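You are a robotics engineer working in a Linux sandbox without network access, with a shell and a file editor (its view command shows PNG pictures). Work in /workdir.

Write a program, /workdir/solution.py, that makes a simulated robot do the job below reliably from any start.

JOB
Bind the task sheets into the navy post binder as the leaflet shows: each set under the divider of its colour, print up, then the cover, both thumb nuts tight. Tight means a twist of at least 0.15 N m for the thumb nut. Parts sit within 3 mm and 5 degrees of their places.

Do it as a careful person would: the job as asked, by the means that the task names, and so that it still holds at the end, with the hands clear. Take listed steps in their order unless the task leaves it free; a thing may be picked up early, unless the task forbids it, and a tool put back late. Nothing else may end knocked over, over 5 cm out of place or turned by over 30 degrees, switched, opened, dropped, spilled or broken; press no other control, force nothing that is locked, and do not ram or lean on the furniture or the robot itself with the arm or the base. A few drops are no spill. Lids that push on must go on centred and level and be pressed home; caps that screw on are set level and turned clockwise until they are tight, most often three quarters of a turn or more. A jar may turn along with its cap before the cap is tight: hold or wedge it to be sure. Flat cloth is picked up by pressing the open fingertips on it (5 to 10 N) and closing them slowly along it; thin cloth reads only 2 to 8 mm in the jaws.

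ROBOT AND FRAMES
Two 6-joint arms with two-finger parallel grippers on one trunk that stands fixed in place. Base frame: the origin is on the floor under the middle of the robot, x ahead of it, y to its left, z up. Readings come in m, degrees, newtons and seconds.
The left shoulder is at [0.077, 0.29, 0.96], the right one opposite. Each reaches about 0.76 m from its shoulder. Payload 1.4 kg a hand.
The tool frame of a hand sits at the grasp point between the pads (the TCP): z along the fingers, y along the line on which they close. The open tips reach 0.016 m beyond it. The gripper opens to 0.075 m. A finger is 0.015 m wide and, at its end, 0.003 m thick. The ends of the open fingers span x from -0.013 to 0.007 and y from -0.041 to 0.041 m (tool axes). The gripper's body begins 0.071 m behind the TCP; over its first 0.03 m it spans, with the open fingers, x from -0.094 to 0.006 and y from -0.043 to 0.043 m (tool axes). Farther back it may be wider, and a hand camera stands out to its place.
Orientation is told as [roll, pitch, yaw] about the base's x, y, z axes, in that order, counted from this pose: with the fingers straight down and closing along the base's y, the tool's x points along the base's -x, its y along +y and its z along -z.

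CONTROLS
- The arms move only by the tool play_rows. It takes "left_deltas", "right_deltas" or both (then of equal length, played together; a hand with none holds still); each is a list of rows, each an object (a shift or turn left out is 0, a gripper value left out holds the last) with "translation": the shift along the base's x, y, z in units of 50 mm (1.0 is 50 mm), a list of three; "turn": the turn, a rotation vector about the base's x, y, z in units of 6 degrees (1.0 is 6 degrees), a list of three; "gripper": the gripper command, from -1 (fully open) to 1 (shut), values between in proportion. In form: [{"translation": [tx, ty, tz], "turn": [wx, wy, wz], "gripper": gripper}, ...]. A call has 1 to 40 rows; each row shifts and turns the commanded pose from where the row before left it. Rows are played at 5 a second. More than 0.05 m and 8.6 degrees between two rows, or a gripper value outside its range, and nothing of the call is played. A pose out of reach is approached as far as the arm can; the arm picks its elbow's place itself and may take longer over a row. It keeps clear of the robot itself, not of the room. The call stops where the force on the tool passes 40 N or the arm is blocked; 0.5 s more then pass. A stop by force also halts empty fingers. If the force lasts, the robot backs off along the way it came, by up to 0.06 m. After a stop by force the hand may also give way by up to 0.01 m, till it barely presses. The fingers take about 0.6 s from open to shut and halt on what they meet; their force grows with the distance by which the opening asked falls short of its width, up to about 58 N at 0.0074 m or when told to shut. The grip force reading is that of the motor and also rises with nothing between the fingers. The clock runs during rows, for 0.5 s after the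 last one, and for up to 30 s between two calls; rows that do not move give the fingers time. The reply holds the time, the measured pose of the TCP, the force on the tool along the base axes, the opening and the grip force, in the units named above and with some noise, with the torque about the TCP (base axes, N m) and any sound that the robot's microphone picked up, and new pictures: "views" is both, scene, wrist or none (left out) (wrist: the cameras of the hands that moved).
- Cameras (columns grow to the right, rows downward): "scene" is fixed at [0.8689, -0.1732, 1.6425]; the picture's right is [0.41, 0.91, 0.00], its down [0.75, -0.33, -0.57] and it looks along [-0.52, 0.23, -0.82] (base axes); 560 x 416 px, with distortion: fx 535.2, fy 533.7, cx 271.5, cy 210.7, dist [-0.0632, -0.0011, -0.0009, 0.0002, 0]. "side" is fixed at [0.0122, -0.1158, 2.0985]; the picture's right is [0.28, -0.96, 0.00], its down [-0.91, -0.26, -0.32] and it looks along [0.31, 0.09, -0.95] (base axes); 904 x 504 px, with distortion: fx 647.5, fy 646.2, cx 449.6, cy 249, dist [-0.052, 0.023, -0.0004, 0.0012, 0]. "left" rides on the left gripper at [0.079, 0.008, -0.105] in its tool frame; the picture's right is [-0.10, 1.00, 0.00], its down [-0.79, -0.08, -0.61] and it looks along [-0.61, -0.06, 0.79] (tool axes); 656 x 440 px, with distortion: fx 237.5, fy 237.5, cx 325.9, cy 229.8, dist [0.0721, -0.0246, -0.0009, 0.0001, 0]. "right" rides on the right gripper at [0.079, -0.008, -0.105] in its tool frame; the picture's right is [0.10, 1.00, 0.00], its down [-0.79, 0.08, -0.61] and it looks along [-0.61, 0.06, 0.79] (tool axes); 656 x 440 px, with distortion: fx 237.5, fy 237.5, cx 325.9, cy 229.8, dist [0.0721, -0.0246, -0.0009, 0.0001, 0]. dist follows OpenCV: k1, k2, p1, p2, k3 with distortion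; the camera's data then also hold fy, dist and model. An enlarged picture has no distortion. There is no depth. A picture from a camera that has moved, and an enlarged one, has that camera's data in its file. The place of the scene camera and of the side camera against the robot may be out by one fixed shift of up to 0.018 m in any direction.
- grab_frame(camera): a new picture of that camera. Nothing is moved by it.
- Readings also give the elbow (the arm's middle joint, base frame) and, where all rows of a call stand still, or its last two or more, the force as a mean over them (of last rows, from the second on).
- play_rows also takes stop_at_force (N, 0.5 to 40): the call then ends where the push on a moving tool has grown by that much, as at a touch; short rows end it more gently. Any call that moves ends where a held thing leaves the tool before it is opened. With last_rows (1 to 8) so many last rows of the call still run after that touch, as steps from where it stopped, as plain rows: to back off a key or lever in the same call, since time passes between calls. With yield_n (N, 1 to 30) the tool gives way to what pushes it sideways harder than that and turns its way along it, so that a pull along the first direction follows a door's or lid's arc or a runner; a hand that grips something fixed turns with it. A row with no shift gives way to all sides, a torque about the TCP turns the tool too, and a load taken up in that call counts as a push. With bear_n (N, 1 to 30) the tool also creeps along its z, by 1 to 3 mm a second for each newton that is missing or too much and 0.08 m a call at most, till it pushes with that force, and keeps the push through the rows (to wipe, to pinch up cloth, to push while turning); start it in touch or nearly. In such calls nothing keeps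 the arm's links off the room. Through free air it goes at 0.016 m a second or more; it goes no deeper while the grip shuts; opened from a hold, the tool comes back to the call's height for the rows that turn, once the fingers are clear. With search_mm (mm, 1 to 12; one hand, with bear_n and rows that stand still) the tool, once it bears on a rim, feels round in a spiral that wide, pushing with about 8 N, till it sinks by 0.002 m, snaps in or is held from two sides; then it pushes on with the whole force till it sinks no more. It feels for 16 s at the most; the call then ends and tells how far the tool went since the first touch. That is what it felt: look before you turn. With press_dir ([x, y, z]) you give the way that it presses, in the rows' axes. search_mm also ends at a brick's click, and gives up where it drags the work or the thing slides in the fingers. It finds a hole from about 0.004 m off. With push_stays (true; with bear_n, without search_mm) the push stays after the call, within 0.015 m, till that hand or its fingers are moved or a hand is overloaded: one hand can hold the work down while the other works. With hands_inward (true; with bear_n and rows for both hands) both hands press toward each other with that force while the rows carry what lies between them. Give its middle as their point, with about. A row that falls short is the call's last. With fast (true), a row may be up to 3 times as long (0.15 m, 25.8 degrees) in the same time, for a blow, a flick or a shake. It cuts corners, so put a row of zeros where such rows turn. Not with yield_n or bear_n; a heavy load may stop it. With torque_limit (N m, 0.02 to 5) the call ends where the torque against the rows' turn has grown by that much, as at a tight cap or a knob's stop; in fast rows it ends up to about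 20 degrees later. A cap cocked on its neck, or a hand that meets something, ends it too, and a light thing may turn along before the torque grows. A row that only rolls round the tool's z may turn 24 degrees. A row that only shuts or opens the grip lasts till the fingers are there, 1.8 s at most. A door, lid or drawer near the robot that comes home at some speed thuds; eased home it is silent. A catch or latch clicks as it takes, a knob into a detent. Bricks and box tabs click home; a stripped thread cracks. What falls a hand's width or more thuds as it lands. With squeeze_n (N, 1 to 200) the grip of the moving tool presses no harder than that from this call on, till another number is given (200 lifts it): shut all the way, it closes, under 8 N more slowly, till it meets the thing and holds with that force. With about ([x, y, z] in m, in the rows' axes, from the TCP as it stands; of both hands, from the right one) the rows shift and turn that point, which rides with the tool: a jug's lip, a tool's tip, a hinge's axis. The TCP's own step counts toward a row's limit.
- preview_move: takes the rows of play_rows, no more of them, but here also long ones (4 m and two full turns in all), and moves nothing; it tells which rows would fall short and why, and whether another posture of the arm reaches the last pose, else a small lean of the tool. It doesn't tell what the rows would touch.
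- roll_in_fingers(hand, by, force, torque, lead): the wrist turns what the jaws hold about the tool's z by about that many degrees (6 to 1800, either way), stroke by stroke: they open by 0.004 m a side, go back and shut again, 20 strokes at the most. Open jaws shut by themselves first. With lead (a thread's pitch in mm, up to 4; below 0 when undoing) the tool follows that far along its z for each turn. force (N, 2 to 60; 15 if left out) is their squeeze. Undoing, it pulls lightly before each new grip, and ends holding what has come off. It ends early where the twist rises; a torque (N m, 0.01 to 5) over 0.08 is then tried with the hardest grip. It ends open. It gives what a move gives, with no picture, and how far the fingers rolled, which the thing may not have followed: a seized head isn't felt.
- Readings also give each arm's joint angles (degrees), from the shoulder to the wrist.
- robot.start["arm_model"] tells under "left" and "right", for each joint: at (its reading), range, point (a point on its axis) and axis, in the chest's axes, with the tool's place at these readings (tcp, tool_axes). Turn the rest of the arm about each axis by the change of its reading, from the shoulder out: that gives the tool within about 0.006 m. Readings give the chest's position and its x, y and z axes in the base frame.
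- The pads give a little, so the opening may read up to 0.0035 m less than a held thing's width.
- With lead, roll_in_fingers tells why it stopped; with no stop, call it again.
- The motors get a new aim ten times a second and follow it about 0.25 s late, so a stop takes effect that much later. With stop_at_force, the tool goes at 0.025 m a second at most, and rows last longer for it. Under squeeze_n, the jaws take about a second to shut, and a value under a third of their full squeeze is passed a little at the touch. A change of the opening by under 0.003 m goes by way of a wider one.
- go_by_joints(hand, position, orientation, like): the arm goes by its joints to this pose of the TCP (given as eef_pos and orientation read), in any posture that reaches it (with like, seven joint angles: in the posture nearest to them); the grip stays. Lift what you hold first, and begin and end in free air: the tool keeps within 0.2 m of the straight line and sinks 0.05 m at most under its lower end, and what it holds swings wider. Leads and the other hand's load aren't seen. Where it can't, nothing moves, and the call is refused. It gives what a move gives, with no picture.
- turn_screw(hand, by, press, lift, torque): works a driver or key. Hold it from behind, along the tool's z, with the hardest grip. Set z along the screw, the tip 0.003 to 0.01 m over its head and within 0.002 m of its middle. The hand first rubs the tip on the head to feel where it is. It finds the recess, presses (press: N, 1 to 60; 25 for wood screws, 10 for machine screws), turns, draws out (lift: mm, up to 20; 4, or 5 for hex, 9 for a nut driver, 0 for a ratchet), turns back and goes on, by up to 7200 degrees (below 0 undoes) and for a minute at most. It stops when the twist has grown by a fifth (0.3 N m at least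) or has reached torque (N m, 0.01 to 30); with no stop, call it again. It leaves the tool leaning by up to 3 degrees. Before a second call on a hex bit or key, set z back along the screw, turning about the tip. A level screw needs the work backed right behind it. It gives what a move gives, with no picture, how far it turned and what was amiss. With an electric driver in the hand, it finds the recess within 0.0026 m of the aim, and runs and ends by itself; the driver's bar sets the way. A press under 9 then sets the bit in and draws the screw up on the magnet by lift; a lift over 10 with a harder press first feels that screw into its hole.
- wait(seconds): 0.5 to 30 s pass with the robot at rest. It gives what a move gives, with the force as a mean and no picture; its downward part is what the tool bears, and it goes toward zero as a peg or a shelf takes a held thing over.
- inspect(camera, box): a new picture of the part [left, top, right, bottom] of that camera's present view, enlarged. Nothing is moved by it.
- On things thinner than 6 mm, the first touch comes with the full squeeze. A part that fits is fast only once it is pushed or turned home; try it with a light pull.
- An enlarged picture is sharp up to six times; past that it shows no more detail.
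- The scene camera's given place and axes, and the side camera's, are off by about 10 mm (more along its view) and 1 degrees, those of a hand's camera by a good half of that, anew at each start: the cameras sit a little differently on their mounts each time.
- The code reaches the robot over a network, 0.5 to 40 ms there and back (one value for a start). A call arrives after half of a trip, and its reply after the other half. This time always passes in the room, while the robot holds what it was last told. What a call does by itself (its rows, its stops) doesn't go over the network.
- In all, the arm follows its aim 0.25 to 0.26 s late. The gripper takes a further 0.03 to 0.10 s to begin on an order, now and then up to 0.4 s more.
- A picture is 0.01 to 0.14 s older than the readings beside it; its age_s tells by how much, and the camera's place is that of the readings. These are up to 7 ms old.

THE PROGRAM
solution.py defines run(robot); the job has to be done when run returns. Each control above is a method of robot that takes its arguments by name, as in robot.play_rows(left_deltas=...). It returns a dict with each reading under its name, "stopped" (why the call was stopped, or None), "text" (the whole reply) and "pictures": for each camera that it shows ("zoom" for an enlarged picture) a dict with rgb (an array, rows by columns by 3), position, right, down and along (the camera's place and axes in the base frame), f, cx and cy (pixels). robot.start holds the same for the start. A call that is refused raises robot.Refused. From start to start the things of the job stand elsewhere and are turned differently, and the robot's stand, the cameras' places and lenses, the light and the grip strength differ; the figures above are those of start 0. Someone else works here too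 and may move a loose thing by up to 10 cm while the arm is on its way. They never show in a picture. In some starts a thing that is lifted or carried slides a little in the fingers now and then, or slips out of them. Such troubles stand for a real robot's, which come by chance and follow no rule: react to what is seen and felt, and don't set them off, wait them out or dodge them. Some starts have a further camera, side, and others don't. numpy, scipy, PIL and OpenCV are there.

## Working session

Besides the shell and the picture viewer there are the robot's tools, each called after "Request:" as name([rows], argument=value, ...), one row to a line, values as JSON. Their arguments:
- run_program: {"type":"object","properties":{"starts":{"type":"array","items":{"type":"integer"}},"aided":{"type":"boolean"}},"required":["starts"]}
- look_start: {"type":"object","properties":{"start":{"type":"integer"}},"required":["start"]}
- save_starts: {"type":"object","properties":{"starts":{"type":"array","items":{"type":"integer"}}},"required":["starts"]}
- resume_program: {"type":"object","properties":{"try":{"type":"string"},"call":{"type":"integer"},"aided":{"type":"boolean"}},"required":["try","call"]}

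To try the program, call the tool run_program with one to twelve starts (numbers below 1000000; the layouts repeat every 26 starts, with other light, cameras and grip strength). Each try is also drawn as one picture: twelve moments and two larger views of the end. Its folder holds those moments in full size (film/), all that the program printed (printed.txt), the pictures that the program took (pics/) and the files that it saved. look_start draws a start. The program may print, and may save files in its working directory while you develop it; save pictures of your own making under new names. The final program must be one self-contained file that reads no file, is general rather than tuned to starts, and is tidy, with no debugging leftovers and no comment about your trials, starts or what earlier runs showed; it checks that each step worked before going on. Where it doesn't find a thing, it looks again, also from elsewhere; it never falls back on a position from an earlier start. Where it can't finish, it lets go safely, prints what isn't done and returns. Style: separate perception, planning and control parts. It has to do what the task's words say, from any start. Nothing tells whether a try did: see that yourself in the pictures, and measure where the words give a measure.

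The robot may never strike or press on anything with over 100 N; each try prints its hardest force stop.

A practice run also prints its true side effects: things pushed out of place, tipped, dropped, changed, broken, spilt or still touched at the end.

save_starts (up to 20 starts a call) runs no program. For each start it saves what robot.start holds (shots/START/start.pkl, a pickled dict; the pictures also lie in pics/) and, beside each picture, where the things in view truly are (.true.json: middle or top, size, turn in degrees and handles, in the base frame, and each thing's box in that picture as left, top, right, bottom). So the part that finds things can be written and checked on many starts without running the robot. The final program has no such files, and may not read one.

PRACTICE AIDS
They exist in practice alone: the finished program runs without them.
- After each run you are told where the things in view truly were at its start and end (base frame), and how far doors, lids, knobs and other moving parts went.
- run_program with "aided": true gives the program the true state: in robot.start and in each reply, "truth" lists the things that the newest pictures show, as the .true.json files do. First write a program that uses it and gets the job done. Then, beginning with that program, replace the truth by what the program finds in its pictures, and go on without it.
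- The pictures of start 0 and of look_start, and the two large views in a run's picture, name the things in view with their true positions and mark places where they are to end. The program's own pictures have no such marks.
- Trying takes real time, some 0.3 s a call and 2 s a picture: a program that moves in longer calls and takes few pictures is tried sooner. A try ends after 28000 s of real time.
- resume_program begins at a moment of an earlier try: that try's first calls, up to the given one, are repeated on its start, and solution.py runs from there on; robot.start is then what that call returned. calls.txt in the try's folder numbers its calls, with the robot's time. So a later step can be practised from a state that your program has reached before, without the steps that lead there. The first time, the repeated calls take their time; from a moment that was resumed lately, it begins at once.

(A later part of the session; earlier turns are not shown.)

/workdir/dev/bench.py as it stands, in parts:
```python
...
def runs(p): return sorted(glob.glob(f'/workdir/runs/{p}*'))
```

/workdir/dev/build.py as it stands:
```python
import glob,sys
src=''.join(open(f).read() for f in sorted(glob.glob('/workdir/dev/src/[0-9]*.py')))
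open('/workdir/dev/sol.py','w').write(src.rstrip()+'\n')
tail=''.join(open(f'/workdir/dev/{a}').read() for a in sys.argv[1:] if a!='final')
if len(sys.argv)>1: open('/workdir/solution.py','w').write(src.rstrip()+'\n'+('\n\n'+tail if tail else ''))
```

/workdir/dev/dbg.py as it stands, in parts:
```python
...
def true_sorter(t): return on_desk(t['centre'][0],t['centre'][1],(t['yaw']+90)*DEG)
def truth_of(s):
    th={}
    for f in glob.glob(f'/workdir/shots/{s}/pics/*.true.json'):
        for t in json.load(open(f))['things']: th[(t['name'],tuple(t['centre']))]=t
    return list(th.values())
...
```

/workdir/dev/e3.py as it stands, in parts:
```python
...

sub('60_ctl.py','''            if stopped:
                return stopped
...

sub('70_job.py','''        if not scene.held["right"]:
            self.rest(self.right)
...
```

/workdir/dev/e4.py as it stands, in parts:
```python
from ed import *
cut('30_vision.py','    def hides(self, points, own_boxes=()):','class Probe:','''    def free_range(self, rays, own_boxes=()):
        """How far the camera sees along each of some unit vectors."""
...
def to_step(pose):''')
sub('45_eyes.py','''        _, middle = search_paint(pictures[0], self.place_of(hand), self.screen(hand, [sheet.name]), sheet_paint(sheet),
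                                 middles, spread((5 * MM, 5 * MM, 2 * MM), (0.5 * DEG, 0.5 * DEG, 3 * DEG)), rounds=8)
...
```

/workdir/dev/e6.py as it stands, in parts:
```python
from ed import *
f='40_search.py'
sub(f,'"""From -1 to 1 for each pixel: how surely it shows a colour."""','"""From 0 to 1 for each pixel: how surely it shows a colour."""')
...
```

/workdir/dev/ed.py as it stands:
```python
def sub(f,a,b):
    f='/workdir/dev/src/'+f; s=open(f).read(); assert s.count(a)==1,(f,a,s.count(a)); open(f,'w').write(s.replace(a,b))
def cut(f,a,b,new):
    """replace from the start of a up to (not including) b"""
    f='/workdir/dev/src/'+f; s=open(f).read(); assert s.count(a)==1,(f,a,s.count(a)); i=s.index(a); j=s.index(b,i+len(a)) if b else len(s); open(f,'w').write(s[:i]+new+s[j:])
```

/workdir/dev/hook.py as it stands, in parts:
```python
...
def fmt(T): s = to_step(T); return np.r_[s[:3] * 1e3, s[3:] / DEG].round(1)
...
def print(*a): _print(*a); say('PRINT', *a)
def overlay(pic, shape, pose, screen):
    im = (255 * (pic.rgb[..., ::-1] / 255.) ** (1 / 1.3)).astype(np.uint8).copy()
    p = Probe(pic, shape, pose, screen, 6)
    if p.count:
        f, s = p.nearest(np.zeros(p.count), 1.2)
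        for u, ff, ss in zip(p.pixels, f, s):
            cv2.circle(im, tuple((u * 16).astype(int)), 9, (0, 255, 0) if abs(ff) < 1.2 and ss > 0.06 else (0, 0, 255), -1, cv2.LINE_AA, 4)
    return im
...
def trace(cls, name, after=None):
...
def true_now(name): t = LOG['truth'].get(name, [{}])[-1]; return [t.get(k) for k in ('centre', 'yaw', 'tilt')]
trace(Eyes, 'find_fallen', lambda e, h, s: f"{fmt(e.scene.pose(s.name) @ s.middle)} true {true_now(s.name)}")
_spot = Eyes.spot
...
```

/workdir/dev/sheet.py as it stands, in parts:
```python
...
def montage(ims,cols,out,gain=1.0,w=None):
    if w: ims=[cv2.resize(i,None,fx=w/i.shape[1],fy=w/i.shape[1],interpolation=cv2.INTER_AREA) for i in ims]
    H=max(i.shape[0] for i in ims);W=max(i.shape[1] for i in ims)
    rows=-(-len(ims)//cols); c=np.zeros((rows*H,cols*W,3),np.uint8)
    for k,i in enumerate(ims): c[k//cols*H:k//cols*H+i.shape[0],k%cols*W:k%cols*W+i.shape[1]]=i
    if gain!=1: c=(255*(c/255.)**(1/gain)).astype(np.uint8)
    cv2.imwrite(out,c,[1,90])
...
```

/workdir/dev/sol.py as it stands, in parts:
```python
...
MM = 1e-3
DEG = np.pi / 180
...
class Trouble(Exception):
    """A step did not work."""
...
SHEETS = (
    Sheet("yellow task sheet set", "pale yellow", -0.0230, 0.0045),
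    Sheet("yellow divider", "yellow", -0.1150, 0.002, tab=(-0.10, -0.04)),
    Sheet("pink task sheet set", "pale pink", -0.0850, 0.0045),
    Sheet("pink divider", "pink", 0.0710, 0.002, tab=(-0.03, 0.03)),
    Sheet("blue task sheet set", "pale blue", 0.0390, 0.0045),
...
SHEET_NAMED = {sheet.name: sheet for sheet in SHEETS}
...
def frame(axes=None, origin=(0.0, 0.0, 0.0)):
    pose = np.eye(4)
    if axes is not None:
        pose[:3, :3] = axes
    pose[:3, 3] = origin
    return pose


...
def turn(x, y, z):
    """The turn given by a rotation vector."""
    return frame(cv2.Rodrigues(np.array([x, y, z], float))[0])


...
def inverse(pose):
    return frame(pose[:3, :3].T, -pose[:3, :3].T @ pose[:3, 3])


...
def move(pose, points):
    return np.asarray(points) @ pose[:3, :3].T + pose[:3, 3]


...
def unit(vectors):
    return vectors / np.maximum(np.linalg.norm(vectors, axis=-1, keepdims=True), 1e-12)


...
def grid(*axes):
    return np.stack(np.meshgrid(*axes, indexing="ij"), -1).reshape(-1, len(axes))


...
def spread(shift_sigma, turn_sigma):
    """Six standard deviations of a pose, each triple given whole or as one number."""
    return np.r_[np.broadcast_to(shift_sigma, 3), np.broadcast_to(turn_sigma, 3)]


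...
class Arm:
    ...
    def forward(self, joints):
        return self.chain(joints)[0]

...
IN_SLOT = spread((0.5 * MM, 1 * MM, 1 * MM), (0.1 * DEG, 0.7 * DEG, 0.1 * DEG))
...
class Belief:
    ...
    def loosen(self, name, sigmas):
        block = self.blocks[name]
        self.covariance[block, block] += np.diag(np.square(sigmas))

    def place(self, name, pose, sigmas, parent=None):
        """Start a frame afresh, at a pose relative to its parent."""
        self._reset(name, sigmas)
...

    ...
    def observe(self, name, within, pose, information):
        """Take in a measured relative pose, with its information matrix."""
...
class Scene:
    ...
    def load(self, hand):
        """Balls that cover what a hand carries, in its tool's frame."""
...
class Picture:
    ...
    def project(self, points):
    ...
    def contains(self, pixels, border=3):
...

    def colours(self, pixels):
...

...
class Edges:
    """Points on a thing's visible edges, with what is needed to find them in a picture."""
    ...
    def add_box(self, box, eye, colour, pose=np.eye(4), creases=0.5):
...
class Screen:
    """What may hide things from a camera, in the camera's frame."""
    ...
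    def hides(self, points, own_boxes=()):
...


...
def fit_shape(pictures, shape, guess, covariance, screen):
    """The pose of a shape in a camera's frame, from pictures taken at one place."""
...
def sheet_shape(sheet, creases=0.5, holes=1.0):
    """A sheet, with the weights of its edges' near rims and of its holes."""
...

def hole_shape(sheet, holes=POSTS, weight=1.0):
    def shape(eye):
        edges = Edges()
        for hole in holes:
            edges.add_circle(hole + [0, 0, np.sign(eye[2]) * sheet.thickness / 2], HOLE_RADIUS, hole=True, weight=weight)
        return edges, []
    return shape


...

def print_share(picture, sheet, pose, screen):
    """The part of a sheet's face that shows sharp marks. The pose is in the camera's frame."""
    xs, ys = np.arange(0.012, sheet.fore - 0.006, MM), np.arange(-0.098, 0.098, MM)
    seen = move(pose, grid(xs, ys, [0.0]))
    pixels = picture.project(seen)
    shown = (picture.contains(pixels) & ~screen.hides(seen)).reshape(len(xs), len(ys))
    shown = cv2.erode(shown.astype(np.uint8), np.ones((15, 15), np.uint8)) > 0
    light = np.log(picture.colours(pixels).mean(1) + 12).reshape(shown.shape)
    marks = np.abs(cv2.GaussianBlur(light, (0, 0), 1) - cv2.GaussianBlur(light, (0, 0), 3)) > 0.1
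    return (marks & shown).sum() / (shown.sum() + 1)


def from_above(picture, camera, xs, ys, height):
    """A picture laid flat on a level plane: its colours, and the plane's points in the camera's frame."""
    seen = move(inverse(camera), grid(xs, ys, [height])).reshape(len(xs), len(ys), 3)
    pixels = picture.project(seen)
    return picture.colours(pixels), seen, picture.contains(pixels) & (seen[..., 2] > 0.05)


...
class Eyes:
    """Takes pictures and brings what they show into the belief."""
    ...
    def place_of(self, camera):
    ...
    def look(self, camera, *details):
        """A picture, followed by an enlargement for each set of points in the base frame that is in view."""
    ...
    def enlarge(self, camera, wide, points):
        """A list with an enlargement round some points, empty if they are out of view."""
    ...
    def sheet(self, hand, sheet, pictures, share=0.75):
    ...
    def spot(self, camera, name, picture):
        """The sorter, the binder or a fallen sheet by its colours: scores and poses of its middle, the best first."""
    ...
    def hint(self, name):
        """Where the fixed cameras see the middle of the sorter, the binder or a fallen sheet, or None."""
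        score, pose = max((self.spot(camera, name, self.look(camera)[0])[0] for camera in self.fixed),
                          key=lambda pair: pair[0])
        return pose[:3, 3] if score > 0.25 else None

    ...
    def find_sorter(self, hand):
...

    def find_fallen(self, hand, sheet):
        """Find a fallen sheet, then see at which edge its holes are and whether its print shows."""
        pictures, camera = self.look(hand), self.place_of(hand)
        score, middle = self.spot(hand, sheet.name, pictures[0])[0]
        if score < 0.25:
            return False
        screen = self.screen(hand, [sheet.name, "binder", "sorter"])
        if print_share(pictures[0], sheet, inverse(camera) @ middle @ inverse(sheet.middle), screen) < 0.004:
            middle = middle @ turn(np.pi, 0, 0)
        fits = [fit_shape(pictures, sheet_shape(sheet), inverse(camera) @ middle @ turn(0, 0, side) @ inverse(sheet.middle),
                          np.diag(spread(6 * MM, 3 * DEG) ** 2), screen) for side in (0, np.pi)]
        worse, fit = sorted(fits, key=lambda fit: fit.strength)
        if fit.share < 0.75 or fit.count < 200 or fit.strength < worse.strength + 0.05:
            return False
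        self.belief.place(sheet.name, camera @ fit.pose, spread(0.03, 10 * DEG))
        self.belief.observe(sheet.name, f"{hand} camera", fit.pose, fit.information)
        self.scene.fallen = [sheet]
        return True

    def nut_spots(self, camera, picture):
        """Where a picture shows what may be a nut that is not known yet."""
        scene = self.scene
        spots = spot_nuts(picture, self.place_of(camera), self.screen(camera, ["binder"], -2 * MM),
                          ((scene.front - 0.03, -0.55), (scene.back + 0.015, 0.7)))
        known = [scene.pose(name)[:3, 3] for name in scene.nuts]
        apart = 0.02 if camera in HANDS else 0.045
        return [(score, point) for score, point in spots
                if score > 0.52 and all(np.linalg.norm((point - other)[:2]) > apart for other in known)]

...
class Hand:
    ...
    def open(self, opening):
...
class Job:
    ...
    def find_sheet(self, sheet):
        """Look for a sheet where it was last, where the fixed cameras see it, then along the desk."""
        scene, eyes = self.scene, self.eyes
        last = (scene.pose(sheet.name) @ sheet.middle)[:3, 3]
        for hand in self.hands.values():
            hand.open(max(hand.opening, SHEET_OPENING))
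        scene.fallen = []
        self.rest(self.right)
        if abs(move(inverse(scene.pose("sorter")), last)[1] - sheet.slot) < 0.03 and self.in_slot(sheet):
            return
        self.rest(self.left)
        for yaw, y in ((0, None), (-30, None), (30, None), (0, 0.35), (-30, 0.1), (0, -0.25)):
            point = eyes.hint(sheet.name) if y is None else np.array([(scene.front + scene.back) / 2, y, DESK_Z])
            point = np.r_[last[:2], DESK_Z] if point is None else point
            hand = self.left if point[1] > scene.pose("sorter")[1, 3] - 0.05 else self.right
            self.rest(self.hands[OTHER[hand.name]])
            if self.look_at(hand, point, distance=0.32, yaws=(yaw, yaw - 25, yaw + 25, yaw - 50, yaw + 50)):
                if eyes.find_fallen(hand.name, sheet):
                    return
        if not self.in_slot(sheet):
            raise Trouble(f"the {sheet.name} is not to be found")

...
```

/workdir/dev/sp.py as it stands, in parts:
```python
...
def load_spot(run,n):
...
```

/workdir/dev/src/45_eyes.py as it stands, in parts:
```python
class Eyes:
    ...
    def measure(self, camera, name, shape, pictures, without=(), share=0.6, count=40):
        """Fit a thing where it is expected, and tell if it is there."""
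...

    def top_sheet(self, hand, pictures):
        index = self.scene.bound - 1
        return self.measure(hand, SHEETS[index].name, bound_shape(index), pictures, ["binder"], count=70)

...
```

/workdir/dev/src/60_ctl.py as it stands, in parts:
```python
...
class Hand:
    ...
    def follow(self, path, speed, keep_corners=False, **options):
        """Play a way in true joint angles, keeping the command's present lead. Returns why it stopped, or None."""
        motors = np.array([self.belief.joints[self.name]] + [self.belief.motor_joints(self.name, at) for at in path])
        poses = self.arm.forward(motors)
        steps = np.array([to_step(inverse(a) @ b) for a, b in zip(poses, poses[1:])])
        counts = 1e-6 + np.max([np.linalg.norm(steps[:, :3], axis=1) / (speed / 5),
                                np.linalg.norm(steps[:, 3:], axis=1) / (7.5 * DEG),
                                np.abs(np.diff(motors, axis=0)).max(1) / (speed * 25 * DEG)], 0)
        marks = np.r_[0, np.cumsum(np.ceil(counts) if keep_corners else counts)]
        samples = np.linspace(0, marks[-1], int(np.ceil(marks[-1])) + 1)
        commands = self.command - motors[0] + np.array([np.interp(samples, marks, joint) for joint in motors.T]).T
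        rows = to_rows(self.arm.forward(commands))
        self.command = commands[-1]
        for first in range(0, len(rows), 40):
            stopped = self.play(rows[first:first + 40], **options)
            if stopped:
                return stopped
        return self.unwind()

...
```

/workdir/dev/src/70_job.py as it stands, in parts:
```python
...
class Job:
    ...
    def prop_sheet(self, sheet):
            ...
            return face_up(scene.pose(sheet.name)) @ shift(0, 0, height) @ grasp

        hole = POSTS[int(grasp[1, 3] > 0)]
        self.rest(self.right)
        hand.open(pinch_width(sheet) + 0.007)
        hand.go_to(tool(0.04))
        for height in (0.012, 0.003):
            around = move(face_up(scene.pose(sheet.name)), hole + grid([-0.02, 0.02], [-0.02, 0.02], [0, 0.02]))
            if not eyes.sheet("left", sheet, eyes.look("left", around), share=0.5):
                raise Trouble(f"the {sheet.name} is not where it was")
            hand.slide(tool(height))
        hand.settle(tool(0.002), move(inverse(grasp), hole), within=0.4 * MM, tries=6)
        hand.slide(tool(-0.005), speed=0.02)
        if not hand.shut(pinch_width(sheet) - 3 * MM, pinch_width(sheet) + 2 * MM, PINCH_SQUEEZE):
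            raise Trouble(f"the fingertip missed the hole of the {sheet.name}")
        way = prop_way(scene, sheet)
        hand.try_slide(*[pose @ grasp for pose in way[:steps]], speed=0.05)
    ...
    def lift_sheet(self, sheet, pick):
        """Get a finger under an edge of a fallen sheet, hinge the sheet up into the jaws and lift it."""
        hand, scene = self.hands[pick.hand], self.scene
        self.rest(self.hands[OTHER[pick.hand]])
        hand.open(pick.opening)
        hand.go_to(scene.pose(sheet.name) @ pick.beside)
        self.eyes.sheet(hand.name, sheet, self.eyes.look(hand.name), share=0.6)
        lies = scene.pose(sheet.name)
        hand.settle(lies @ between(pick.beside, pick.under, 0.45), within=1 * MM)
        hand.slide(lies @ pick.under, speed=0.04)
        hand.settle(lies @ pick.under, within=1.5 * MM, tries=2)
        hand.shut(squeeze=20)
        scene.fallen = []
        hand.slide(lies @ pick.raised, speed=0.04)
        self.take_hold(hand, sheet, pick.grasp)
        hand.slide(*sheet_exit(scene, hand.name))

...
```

View /workdir/out/a.jpg

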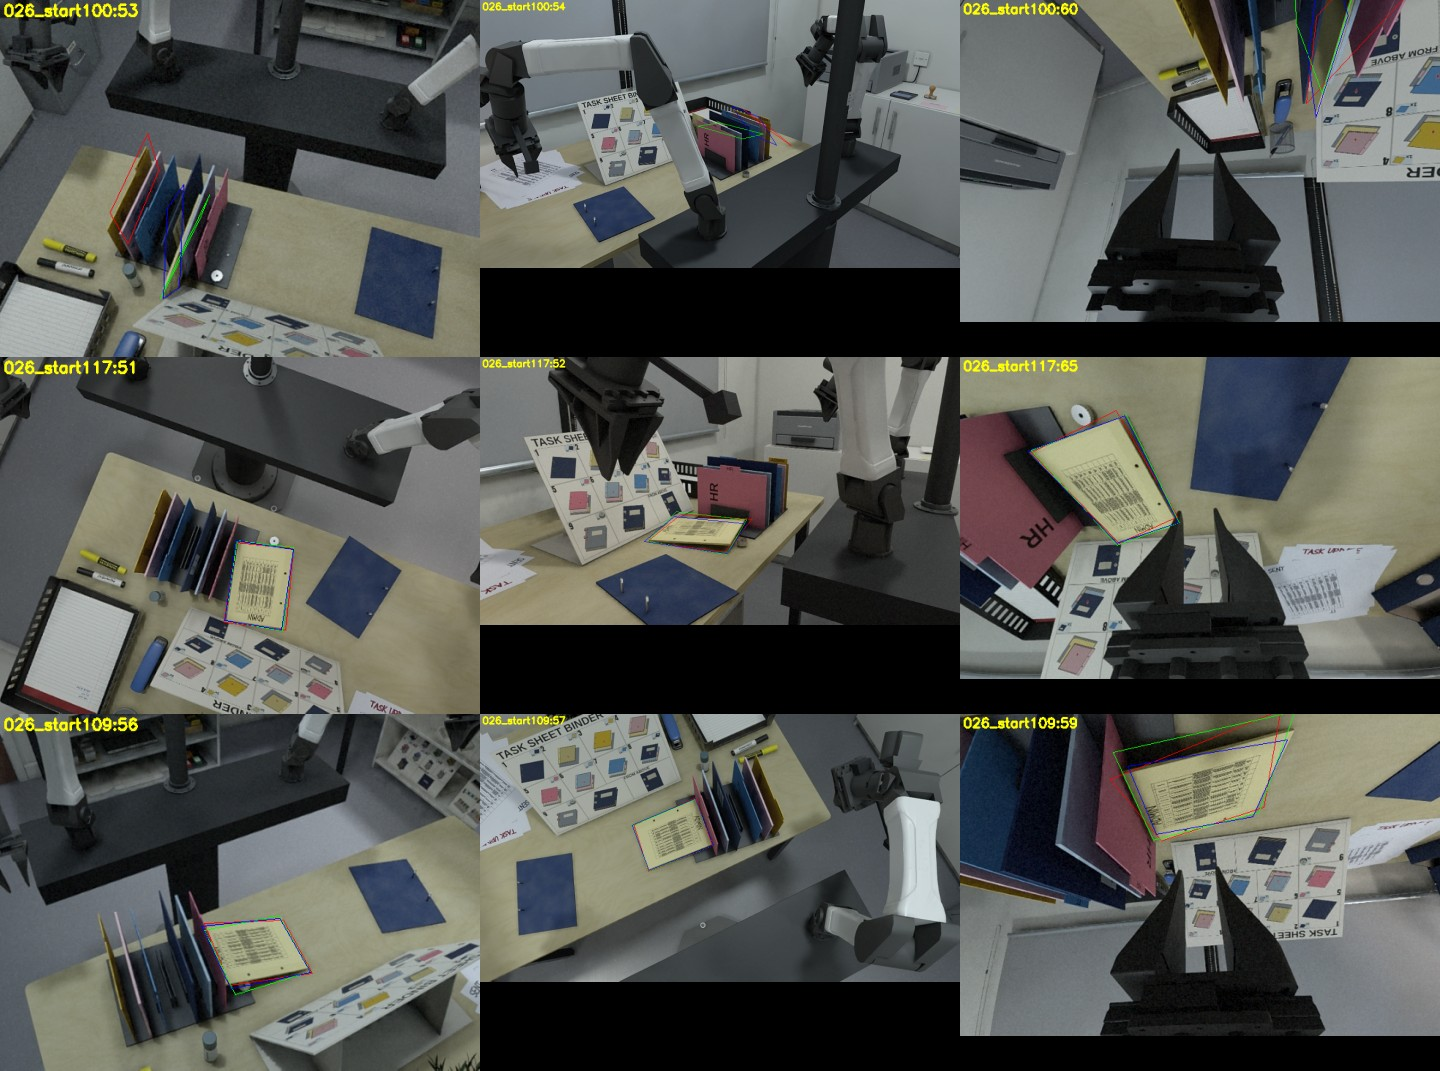

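```bash
cd /workdir/dev; export OMP_NUM_THREADS=1 OPENBLAS_NUM_THREADS=1; cat > e7.py <<'E'
from ed import *
cut('45_eyes.py','    def find_fallen(self','    def nut_spots(','''    def find_fallen(self, hand, sheet, last):
        """Find the outline of a sheet that has fallen from a given pose, then see which way round it lies."""
        pictures, camera = self.look(hand), self.place_of(hand)
        screen = self.screen(hand, [sheet.name, "binder", "sorter"])
        fits = [(score, fit_shape(pictures, outline_shape(sheet), inverse(camera) @ middle,
                                  np.diag(spread(8 * MM, 4 * DEG) ** 2), screen))
                for score, middle in self.spot(hand, sheet.name, pictures[0])[:5] if score > 0.1]
        fits = [(fit.strength + score / 2, fit) for score, fit in fits if fit.share > 0.7 and fit.count > 130]
        if not fits:
            return False
        middle, ways = max(fits, key=lambda pair: pair[0])[1].pose, []
        for side in (0, np.pi):
            pose = middle @ turn(0, 0, side) @ inverse(sheet.middle)
            zooms = self.enlarge(hand, pictures[0], move(camera @ pose, grid([-0.02, 0.02], [-0.06, 0.06], [0])))
            holes = fit_shape(zooms or pictures, hole_shape(sheet), pose, np.diag(spread(1.5 * MM, 0.5 * DEG) ** 2), screen)
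            for way in (pose, pose @ turn(np.pi, 0, 0)):
                fit = fit_shape(pictures + zooms * int(holes.strength > 0.5), sheet_shape(sheet, creases=1, holes=2), way,
                                np.diag(spread(2 * MM, 1 * DEG) ** 2), screen)
                merit = ((holes.strength if holes.count > 20 else 0.4) + 2 * bool(sheet.tab) * fit.strength
                         + 0.4 * print_sign(pictures[0], sheet, way, screen)
                         + 0.05 * np.trace(inverse(last)[:3, :3] @ (camera @ way)[:3, :3]))
                ways.append((merit, fit))
        fit = max(ways, key=lambda pair: pair[0])[1]
        self.belief.place(sheet.name, camera @ fit.pose, spread(0.03, 10 * DEG))
        self.belief.observe(sheet.name, f"{hand} camera", fit.pose, fit.information)
        self.scene.fallen = [sheet]
        return True

''')
cut('40_search.py','def print_share(','def from_above(','''def print_sign(picture, sheet, pose, screen):
    """From -1 to 1: whether a sheet's face shows sharp marks, or none, as it should at a pose in the camera's frame."""
    xs, ys = np.arange(sheet.spine + 0.024, sheet.fore - 0.024, MM), np.arange(-0.098, 0.098, MM)
    seen = move(pose, grid(xs, ys, [0.0]))
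    pixels = picture.project(seen)
    shown = (picture.contains(pixels) & ~screen.hides(seen)).reshape(len(xs), len(ys))
    shown = cv2.erode(shown.astype(np.uint8), np.ones((15, 15), np.uint8)) > 0
    light = np.log(picture.colours(pixels).mean(1) + 12).reshape(shown.shape)
    marks = np.abs(cv2.GaussianBlur(light, (0, 0), 1) - cv2.GaussianBlur(light, (0, 0), 3)) > 0.1
    facing = unit(inverse(pose)[:3, 3])[2]
    return np.clip(2 * facing, -1, 1) * (1.0 if (marks & shown).sum() > 60 else -shown.mean() ** 2)


''')
sub('30_vision.py','def hole_shape(','''def outline_shape(sheet):
    """A sheet's body about its middle, the same whichever way round it lies."""
    box = move(inverse(sheet.middle), sheet.body)
    return lambda eye: (Edges().add_box(box, eye, sheet.colour, creases=1), [(np.eye(4), box)])


def hole_shape(''')
sub('45_eyes.py','return pose[:3, 3] if score > 0.25 else None','return pose[:3, 3] if score > (0.12 if name in SHEET_NAMED else 0.25) else None')
sub('70_job.py','''        last = (scene.pose(sheet.name) @ sheet.middle)[:3, 3]
        for hand in self.hands.values():''','''        before = scene.pose(sheet.name)
        last = (before @ sheet.middle)[:3, 3]
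        for hand in self.hands.values():''')
sub('70_job.py','eyes.find_fallen(hand.name, sheet)','eyes.find_fallen(hand.name, sheet, before)')
E
python3 e7.py; sed -i "s/trace(Eyes, 'find_fallen', lambda e, h, s:/trace(Eyes, 'find_fallen', lambda e, h, s, _:/" hook.py; python3 build.py
cat > t11.py <<'E'
from sp import *
import sol, time
ims=[]
def fake_enlarge(self,camera,wide,points): return []
Eyes.enlarge=fake_enlarge
_fs=sol.fit_shape
def fs(*a):
    f=_fs(*a); print('   fit',round(f.share,2),round(f.strength,2),f.count); return f
sol.fit_shape=fs
_ps=sol.print_sign
def ps(*a): r=_ps(*a); print('   print',round(r,2)); return r
sol.print_sign=ps
for a in sys.argv[1:]:
    r,n=a.split(':'); job,d=load_spot(runs(r)[0],n); t=time.time(); job.eyes.look=lambda c,*x:[d['P']]; sh=SHEET_NAMED[d['name']]
    ok=job.eyes.find_fallen(d['camera'],sh,job.scene.pose(sh.name)); p=job.scene.pose(sh.name)
    print(a,d['camera'],ok,d['true'],round(time.time()-t,1),fmt(p@sh.middle),'x',p[:3,0].round(2),'z',p[:3,2].round(2))
    im=overlay(d['P'],sheet_shape(sh),job.scene.pose(sh.name,d['camera']+' camera'),Screen([])); ims.append(im)
montage(ims,3,'/workdir/out/a.jpg',1,560)
E
grep -h "spot left\|spot right" ../runs/026*/log.txt | grep -v "binder \|sorter" | head -20; python3 t11.py 026_start100:60 026_start117:65 026_start109:59
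```

```text
  56   88.4      spot right yellow task sheet set 0.39 [ 513.8 -365.5  758.5  -16.5    3.2   -1.3]
  60   98.6      spot right yellow task sheet set 0.3 [ 456.5 -363.6  781.7   89.   -88.5   57. ]
  79  127.3      spot right yellow task sheet set 0.38 [ 501.4 -365.5  763.3  -12.6   -7.4    1.5]
  83  137.0      spot right yellow task sheet set 0.32 [ 486.3 -383.5  765.    -2.6   11.8   84.5]
  87  148.2      spot right yellow task sheet set 0.34 [376.9  59.1 812.4  79.6 -64.9  68.1]
  90  156.3      spot left yellow task sheet set 0.36 [416.7 538.  763.    0.8   0.4  85.6]
  92  161.5      spot left yellow task sheet set 0.32 [462.1 224.  741.5 -15.8   2.8  80.9]
  95  171.4      spot right yellow task sheet set 0.4 [ 464.  -371.5  761.3    1.5    0.7   -1.2]
 102  188.3      spot right yellow task sheet set 0.38 [ 491.6 -368.4  773.7    0.3  -10.1    5. ]
 106  198.7      spot right yellow task sheet set 0.34 [ 458.2 -375.3  768.4    9.    -4.6    2.6]
 110  209.6      spot right yellow task sheet set 0.32 [378.9  19.1 829.3  60.8 -43.6  80.5]
 113  217.7      spot left yellow task sheet set 0.37 [416.7 538.5 765.2   4.4  -1.8  86.3]
 115  222.2      spot left yellow task sheet set 0.31 [469.9 222.2 737.8  -7.6   2.9  84.7]
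 118  231.8      spot right yellow task sheet set 0.4 [ 465.  -370.4  760.     0.1    1.    -1.6]
  59   90.0      spot left yellow task sheet set 0.4 [425.2 -42.4 808.5 156.7 -13.6   2.8]
  63   99.2      spot left yellow task sheet set 0.29 [ 501.4  -89.6  784.2  103.3 -117.7   22.1]
  67  108.4      spot left yellow task sheet set 0.38 [444.3 -54.  801.3 153.5  -7.7   0.6]
  69  113.6      spot left yellow task sheet set 0.32 [463.1 518.8 760.7  11.9  18.2  81.1]
  71  118.7      spot left yellow task sheet set 0.4 [426.2  -8.5 809.1  91.7 -94.6  35.5]
  79  140.4      spot left yellow task sheet set 0.4 [442.5 -48.6 791.9 153.8 -15.4   7.2]
   fit 0.97 0.95 146
   fit 0.78 0.75 203
   fit 0.26 0.13 135
   fit 0.0 0.0 0
   fit 0.98 0.95 136
   print -0.03
   fit 0.98 0.95 135
   print 0.03
   fit 0.66 0.66 32
   fit 0.7 0.63 161
   print -0.04
   fit 0.7 0.63 160
   print 0.04
026_start100:60 right True [[0.52, -0.095, 0.83], 89.0, 93] 1.6 [535.97 -95.39 820.56 -70.1   74.37  69.22] x [-0.05 -0.06 -1.  ] z [ 0.01  1.   -0.06]
   fit 0.89 0.89 397
   fit 0.89 0.89 397
   fit 0.89 0.89 407
   fit 0.71 0.7 383
   fit 0.66 0.65 297
   fit 0.64 0.51 64
   fit 0.69 0.67 461
   print 1.0
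   fit 0.69 0.67 461
   print -1.0
   fit 1.0 1.0 64
   fit 0.97 0.97 461
   print 1.0
   fit 0.97 0.97 461
   print -1.0
026_start117:65 left True [[0.47, 0.196, 0.765], -77.0, 6] 2.0 [476.06 193.85 763.69  -6.63   2.32 -78.59] x [ 0.2  -0.98  0.04] z [0.1  0.06 0.99]
   fit 0.99 0.96 370
   fit 0.99 0.97 370
   fit 0.6 0.55 294
   fit 0.99 0.96 370
   fit 0.71 0.66 290
   fit 1.0 1.0 64
   fit 0.99 0.97 419
   print 1.0
   fit 0.99 0.97 419
   print -1.0
   fit 0.48 0.4 64
   fit 0.77 0.72 434
   print 1.0
   fit 0.77 0.73 434
   print -1.0
026_start109:59 left True [[0.478, -0.055, 0.778], 173.0, 14] 2.0 [472.36 -59.64 778.44   2.2   23.15 171.93] x [-0.99  0.12  0.01] z [0.04 0.26 0.96]
```

```bash
cd /workdir/runs/026_start103; tail -22 log.txt | cut -c1-200; tail -5 calls.txt | cut -c1-900
```

```text
  43   60.5    m19 right sorter: True 0.72 0.70 1624 d [-0.3  0.5  1.   0.2  0.1 -0. ]
  43   60.5    m20 right yellow task sheet set: True 0.96 0.94 196 d [-0.2  0.5  0.1 -0.   0.4  0. ]
  45   64.2    > shut 0.003 0.006
  46   65.2     = True right 3.9
  47   70.9   > present_sheet yellow task sheet set
  47   70.9    > watch_posts
  48   75.7    DROPPED at row 17 [448.  327.9 909.5 -24.6 -46.5 -93.7]
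  48   75.7    ! the yellow task sheet set was dropped on purpose
  48   75.7   ! the yellow task sheet set was dropped on purpose
  48   75.7  PRINT Trying again: the yellow task sheet set was dropped on purpose.
  48   75.7  > back_off
  48   75.7  snap bind_sheet
  48   75.7  > bind_sheet yellow task sheet set
  48   75.7   > recover_sheet yellow task sheet set
  48   75.7    snap find_sheet
  48   75.7    > find_sheet yellow task sheet set
  48   75.7  PRINT Stopped: row 1 steps farther than a row can; nothing moved.
  48   75.7  snap finish
  48   75.7  > finish
  48   75.7   > let_go left
  49   77.9   > let_go right
  51   81.5  PRINT Not done: the yellow task sheet set is not bound; the yellow divider is not bound; the pink task sheet set is not bound; the pink divider is not bound; the blue task sheet set is no
47 70.9 s play_rows
48 75.7 s play_rows
49 77.9 s play_rows
50 79.7 s play_rows
51 81.5 s play_rows
```

```bash
cd /workdir/dev; export OMP_NUM_THREADS=1 OPENBLAS_NUM_THREADS=1; cat > e8.py <<'E'
from ed import *
sub('45_eyes.py','holes.strength if holes.count > 20 else 0.4','holes.strength if holes.count > 20 else 0.75')
sub('45_eyes.py','''    def top_sheet(self''','''    def fallen(self, hand, sheet, *details):
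        self.belief.loosen(sheet.name, spread(2 * MM, 1 * DEG))
        shape = sheet_shape(sheet, creases=1, holes=2)
        return self.measure(hand, sheet.name, shape, self.look(hand, *details), share=0.6, count=80)

    def top_sheet(self''')
sub('70_job.py','''if not eyes.sheet("left", sheet, eyes.look("left", around), share=0.5):''','''if not eyes.fallen("left", sheet, around):''')
sub('70_job.py','''        self.eyes.sheet(hand.name, sheet, self.eyes.look(hand.name), share=0.6)
        lies =''','''        if not self.eyes.fallen(hand.name, sheet):
            raise Trouble(f"the {sheet.name} is not where it was")
        lies =''')
cut('60_ctl.py','''        poses = self.arm.forward(motors)
''','''        marks =''','''        poses = self.arm.forward(np.linspace(motors[:-1], motors[1:], 9))
        strides = 8 * np.diff(poses, axis=0)
        counts = 1e-6 + np.max([np.linalg.norm(strides[..., :3, 3], axis=2).max(0) / (speed / 5),
                                np.linalg.norm(strides[..., :3, :3], axis=(2, 3)).max(0) / np.sqrt(2) / (7.5 * DEG),
                                np.abs(np.diff(motors, axis=0)).max(1) / (speed * 25 * DEG)], 0)
''')
E
python3 e8.py; python3 build.py; cat t2.py | head -40; cat dbg.py | head -50
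```

```text
from bench import *
import time
run='/workdir/runs/024_start100'; n=snaps(run,'flat')[0]
job=job_at(run,n); sc=job.scene; sheet=SHEETS[2]
for h in HANDS: r=Room(sc,h); j=r.reach(REST[h]); print(h,j/DEG,r.slack(j)/DEG,r.clearance(j))
t=time.time(); print(edge_pick(sc,sheet),time.time()-t)
way=prop_way(sc,sheet); g,steps=pinch_stroke(sc,sheet,way); print(len(way),steps,fmt(g),time.time()-t)
room = Room(sc, "left", without=("desk", "binder", sheet.name), opening=FULL_OPENING, alone=True)
for post,side in itertools.product((0,1),(1,-1)):
    g=hole_pinch(sheet,post,side); print(post,side,''.join('.' if room.reach(p@g) is None else 'o' if room.reach(p@g,clearance=.006) is None else '#' for p in [sc.pose(sheet.name)]+way))
for count in (0,2,6):
    sc.bound=count; H=stack_top(count); a=np.arcsin((POST_TOP-H)/0.108)
    P=sc.pose("binder")@shift(0,0,POST_TOP+.002)@turn(0,a,0)@turn(0,0,PROPPED_YAW-yaw_of(sc.pose("binder")))@shift(-.033,0,0)
    for flip in (0,1):
        sc.belief.place(sheet.name,P@turn(np.pi*flip,0,0),spread(.001,.01)); t=time.time(); p=edge_pick(sc,sheet); print(count,flip,p and (p.hand,fmt(p.grasp),p.opening),time.time()-t)
        sc.belief.place(sheet.name,inverse(p.grasp),spread(.001,.01),p.hand); sc.held[p.hand]=sheet.name; t=time.time()
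        m=meeting(sc,sheet,p.hand,taker_grasps(sheet,OTHER[p.hand])); print('  meet',fmt(m[0]@sheet.middle),fmt(m[1]),time.time()-t); sc.held[p.hand]=None
import sys; sys.path.insert(0,'/workdir/dev')
import numpy as np, cv2, pickle, json, glob
import sol
from sol import *
from sheet import montage
np.set_printoptions(linewidth=200,suppress=True,precision=2)
def fmt(T): s=to_step(T); return np.r_[s[:3]*1e3,s[3:]/DEG].round(2)
def overlay(pic,shape,pose,screen,scale=1,gain=1.4,im=None):
    if im is None:
        im=(255*(pic.rgb[...,::-1]/255.)**(1/gain)).astype(np.uint8); im=cv2.resize(im,None,fx=scale,fy=scale,interpolation=cv2.INTER_CUBIC)
    p=Probe(pic,shape,pose,screen,6)
    if p.count:
        f,s=p.nearest(np.zeros(p.count),1.2)
        for u,ff,ss in zip(p.pixels,f,s):
            c=(0,255,0) if abs(ff)<1.2 and ss>0.06 else (0,0,255)
            cv2.circle(im,tuple(((u+0.5)*scale*16-8).astype(int)),10,c,-1,cv2.LINE_AA,4)
    return im
def true_binder(t):
    a=t['yaw']*DEG; c=(PLATE[0]+PLATE[1])/2
    return on_desk(t['centre'][0],t['centre'][1],a)@shift(-c[0],0,0)
def true_sorter(t): return on_desk(t['centre'][0],t['centre'][1],(t['yaw']+90)*DEG)
def truth_of(s):
    th={}
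    for f in glob.glob(f'/workdir/shots/{s}/pics/*.true.json'):
        for t in json.load(open(f))['things']: th[(t['name'],tuple(t['centre']))]=t
    return list(th.values())
def named(L,n): return [t for t in L if t['name']==n]
def screen_of(B,hand,boxes=()):
    back=inverse(B.pose(hand+' camera')); C=[];R=[]
    for h in HANDS:
        c,r=B.balls(h,camera=h!=hand); C.append(move(back,c)); R.append(r+0.003)
    return Screen([(back@p,b) for p,b in boxes],np.vstack(C),np.concatenate(R))

from scipy.spatial import cKDTree
NOSCREEN=Screen([],np.zeros((0,3)),np.zeros(0))
def refine(entries,x0,sig,iters=6,windows=(3,2,1.5,1.2,1,1),verbose=True):
    """entries: dict(pic, shape=fn(x)->shape, pose=fn(x)->pose in camera, screen). Gauss-Newton on x."""
    x=np.array(x0,float); x0=x.copy(); sig=np.array(sig,float)
    for it in range(iters):
        H=np.diag(1/sig**2); g=-(x-x0)/sig**2; tot=0;n=0;hit=0
        for e in entries:
            pose=e['pose'](x); sh=e['shape'](x); eye=inverse(pose)[:3,3]
            p=Probe(e['pic'],sh,pose,e.get('screen',NOSCREEN),10)
            if p.count<4: continue
            P0=sh(eye)[0].arrays()[0]; idx=cKDTree(P0).query(p.points)[1]
            w=windows[min(it,len(windows)-1)]; f,s=p.nearest(np.zeros(p.count),w)
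            J=np.zeros((p.count,len(x)))
            for k in e.get('vars',range(len(x))):
                y=x.copy(); y[k]+=1e-6; P=e['shape'](y)(eye)[0].arrays()[0]
                if len(P)!=len(P0): continue
```

```bash
cd /workdir/dev; export OMP_NUM_THREADS=1 OPENBLAS_NUM_THREADS=1; cat > t12.py <<'E'
from bench import *
import time
class R:
    def __init__(s,st): s.start=st
    def grab_frame(s,camera): return {'pictures':{camera:s.start['pictures'][camera]}}
Eyes.enlarge=lambda *a:[]
for s in range(int(sys.argv[1]),26,2):
    st=pickle.load(open(f'/workdir/shots/{s}/start.pkl','rb')); job=Job(R(st)); T=truth_of(s); e=job.eyes; out=[]
    ts=[t for t in T if 'sorter' in t['name']][0]['centre']; tb=[t for t in T if 'post binder' in t['name'] or t['name']=='navy binder'][0]['centre']
    t0=time.time()
    for name,true in (('sorter',ts),('binder',tb)):
        for cam in e.fixed+['left']:
            sc,p=e.spot(cam,name,e.look(cam)[0])[0]; out.append(f"{name[0]}-{cam[:2]} {sc:.2f} {np.linalg.norm(p[:2,3]-true[:2])*1e3:3.0f}")
        if name=='sorter':
            ok=e.find_sorter('left'); out.append(f'[{bool(ok)}]')
            if not ok: job.belief.place('sorter',true_sorter([t for t in T if 'sorter' in t['name']][0]),spread(.01,.01)); [job.belief.place(x.name,x.in_sorter,IN_SLOT,'sorter') for x in SHEETS]
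    print(s,' | '.join(out),round(time.time()-t0,1),flush=True)
E
python3 t12.py 0 > /tmp/a.txt 2>&1 & python3 t12.py 1 > /tmp/b.txt 2>&1; wait; cat /tmp/a.txt /tmp/b.txt | sort -n
```

```text
0 s-sc 0.62  17 | s-si 0.71  21 | s-le 0.61  29 | [True] | b-sc 0.88  32 | b-si 0.33  18 | b-le 0.82  20 5.4
1 s-sc 0.66  23 | s-si 0.62  26 | s-le 0.64  24 | [True] | b-sc 0.73  36 | b-si 0.61  19 | b-le 0.75   5 5.6
2 s-sc 0.77  30 | s-si 0.76  46 | s-le 0.58  27 | [True] | b-sc 0.90  31 | b-si 0.89  29 | b-le 0.79   4 6.1
3 s-sc 0.59  21 | s-si 0.66  10 | s-le 0.61  30 | [True] | b-sc 0.70  15 | b-si 0.86  14 | b-le 0.72   6 5.6
4 s-sc 0.38  18 | s-si 0.61   6 | s-le 0.51  22 | [True] | b-sc 0.80  24 | b-si 0.42  28 | b-le 0.72   7 5.5
5 s-sc 0.60  12 | s-si -0.02  30 | s-le 0.67  10 | [True] | b-sc 0.90  16 | b-si 0.10   8 | b-le 0.79  12 5.5
6 s-sc 0.69  39 | s-si 0.81  51 | s-le 0.59  27 | [True] | b-sc 0.88  24 | b-si 0.86  41 | b-le 0.84  10 6.7
7 s-sc 0.61  34 | s-si 0.68  15 | s-le 0.61  14 | [True] | b-sc 0.75  38 | b-si 0.42   8 | b-le 0.78   3 5.3
8 s-sc 0.70  26 | s-si 0.85  31 | s-le 0.45   1 | [True] | b-sc 0.83  24 | b-si 0.85  23 | b-le 0.68  21 7.0
9 s-sc 0.65  18 | s-si 0.75  14 | s-le 0.69   6 | [True] | b-sc 0.88  27 | b-si 0.64  11 | b-le 0.90   6 5.7
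10 s-sc 0.56  32 | s-si 0.80  53 | s-le 0.65  28 | [True] | b-sc 0.56  36 | b-si 0.88  33 | b-le 0.81   4 7.0
11 s-sc 0.76  10 | s-si 0.68  21 | s-le 0.52   4 | [True] | b-sc 0.87  12 | b-si 0.15  60 | b-le 0.79   6 5.8
12 s-sc 0.83  41 | s-si 0.67  12 | s-le 0.52  33 | [True] | b-sc 0.88  42 | b-si 0.67   2 | b-le 0.85  11 7.0
13 s-sc 0.71  30 | s-si 0.63  27 | s-le 0.58  11 | [True] | b-sc 0.91  34 | b-si 0.30  17 | b-le 0.84  20 6.3
14 s-sc 0.49   8 | s-si 0.63   5 | s-le 0.70  15 | [True] | b-sc 0.83  30 | b-si 0.33  14 | b-le 0.85  20 6.8
15 s-sc 0.68  18 | s-si 0.70   6 | s-le 0.60  26 | [True] | b-sc 0.89  28 | b-si 0.34  31 | b-le 0.71  13 6.1
16 s-sc 0.50  15 | s-si 0.74  20 | s-le 0.62  11 | [True] | b-sc 0.90  14 | b-si 0.58  15 | b-le 0.71  28 6.8
17 s-sc 0.71  18 | s-si 0.65   8 | s-le 0.64  30 | [True] | b-sc 0.88  29 | b-si 0.29  26 | b-le 0.75   6 6.2
18 s-sc 0.68  17 | s-si 0.72  31 | s-le 0.55   4 | [True] | b-sc 0.86   7 | b-si 0.25  11 | b-le 0.75   6 6.8
19 s-sc 0.73  18 | s-si 0.34  41 | s-le 0.52  23 | [True] | b-sc 0.90  23 | b-si 0.72  32 | b-le 0.81  16 6.0
20 s-sc 0.76  11 | s-si 0.64   7 | s-le 0.64  14 | [True] | b-sc 0.90  11 | b-si 0.59   9 | b-le 0.85   6 6.3
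21 s-sc 0.38  38 | s-si 0.72  22 | s-le 0.55  30 | [True] | b-sc 0.76  43 | b-si 0.14  35 | b-le 0.64   6 7.0
22 s-sc 0.62  17 | s-si 0.85  13 | s-le 0.56  12 | [True] | b-sc 0.85  15 | b-si 0.84   4 | b-le 0.79   9 7.2
23 s-sc 0.80   8 | s-si 0.58   8 | s-le 0.61  20 | [True] | b-sc 0.87   6 | b-si 0.26  37 | b-le 0.77  16 5.5
24 s-sc 0.75  15 | s-si 0.80  30 | s-le 0.58  29 | [True] | b-sc 0.90  16 | b-si 0.85  12 | b-le 0.78   3 7.4
25 s-sc 0.64   5 | s-si 0.68  21 | s-le 0.68   8 | [True] | b-sc 0.87   6 | b-si 0.61  21 | b-le 0.89  19 6.7
```

```bash
cd /workdir/dev; cp -r src src_v5; python3 build.py hook.py; cat summ.py
```

```text
import json,pickle,glob,numpy as np,sys
for s in range(26):
    d=pickle.load(open(f'shots/{s}/start.pkl','rb'))
    th={}
    L=[]
    for f in glob.glob(f'shots/{s}/pics/*.true.json'):
        for t in json.load(open(f))['things']:
            k=(t['name'],tuple(t['centre']))
            th[k]=t
    print('== start',s,list(d['pictures']), d['left_eef_pos'],d['right_eef_pos'],d['chest position'],np.round(d['pictures']['scene']['position'],2), np.round(d['pictures']['side']['position'],2) if 'side' in d['pictures'] else None)
    for k,t in sorted(th.items(),key=lambda kv:kv[0][1][1]):
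        if s<4 or any(w in t['name'] for w in ['post binder','sorter','thumb','leaflet']):
            print('   ',t['name'],t['centre'],t['size'],t['yaw'],t['tilt'],t['foot_top_z'])
```

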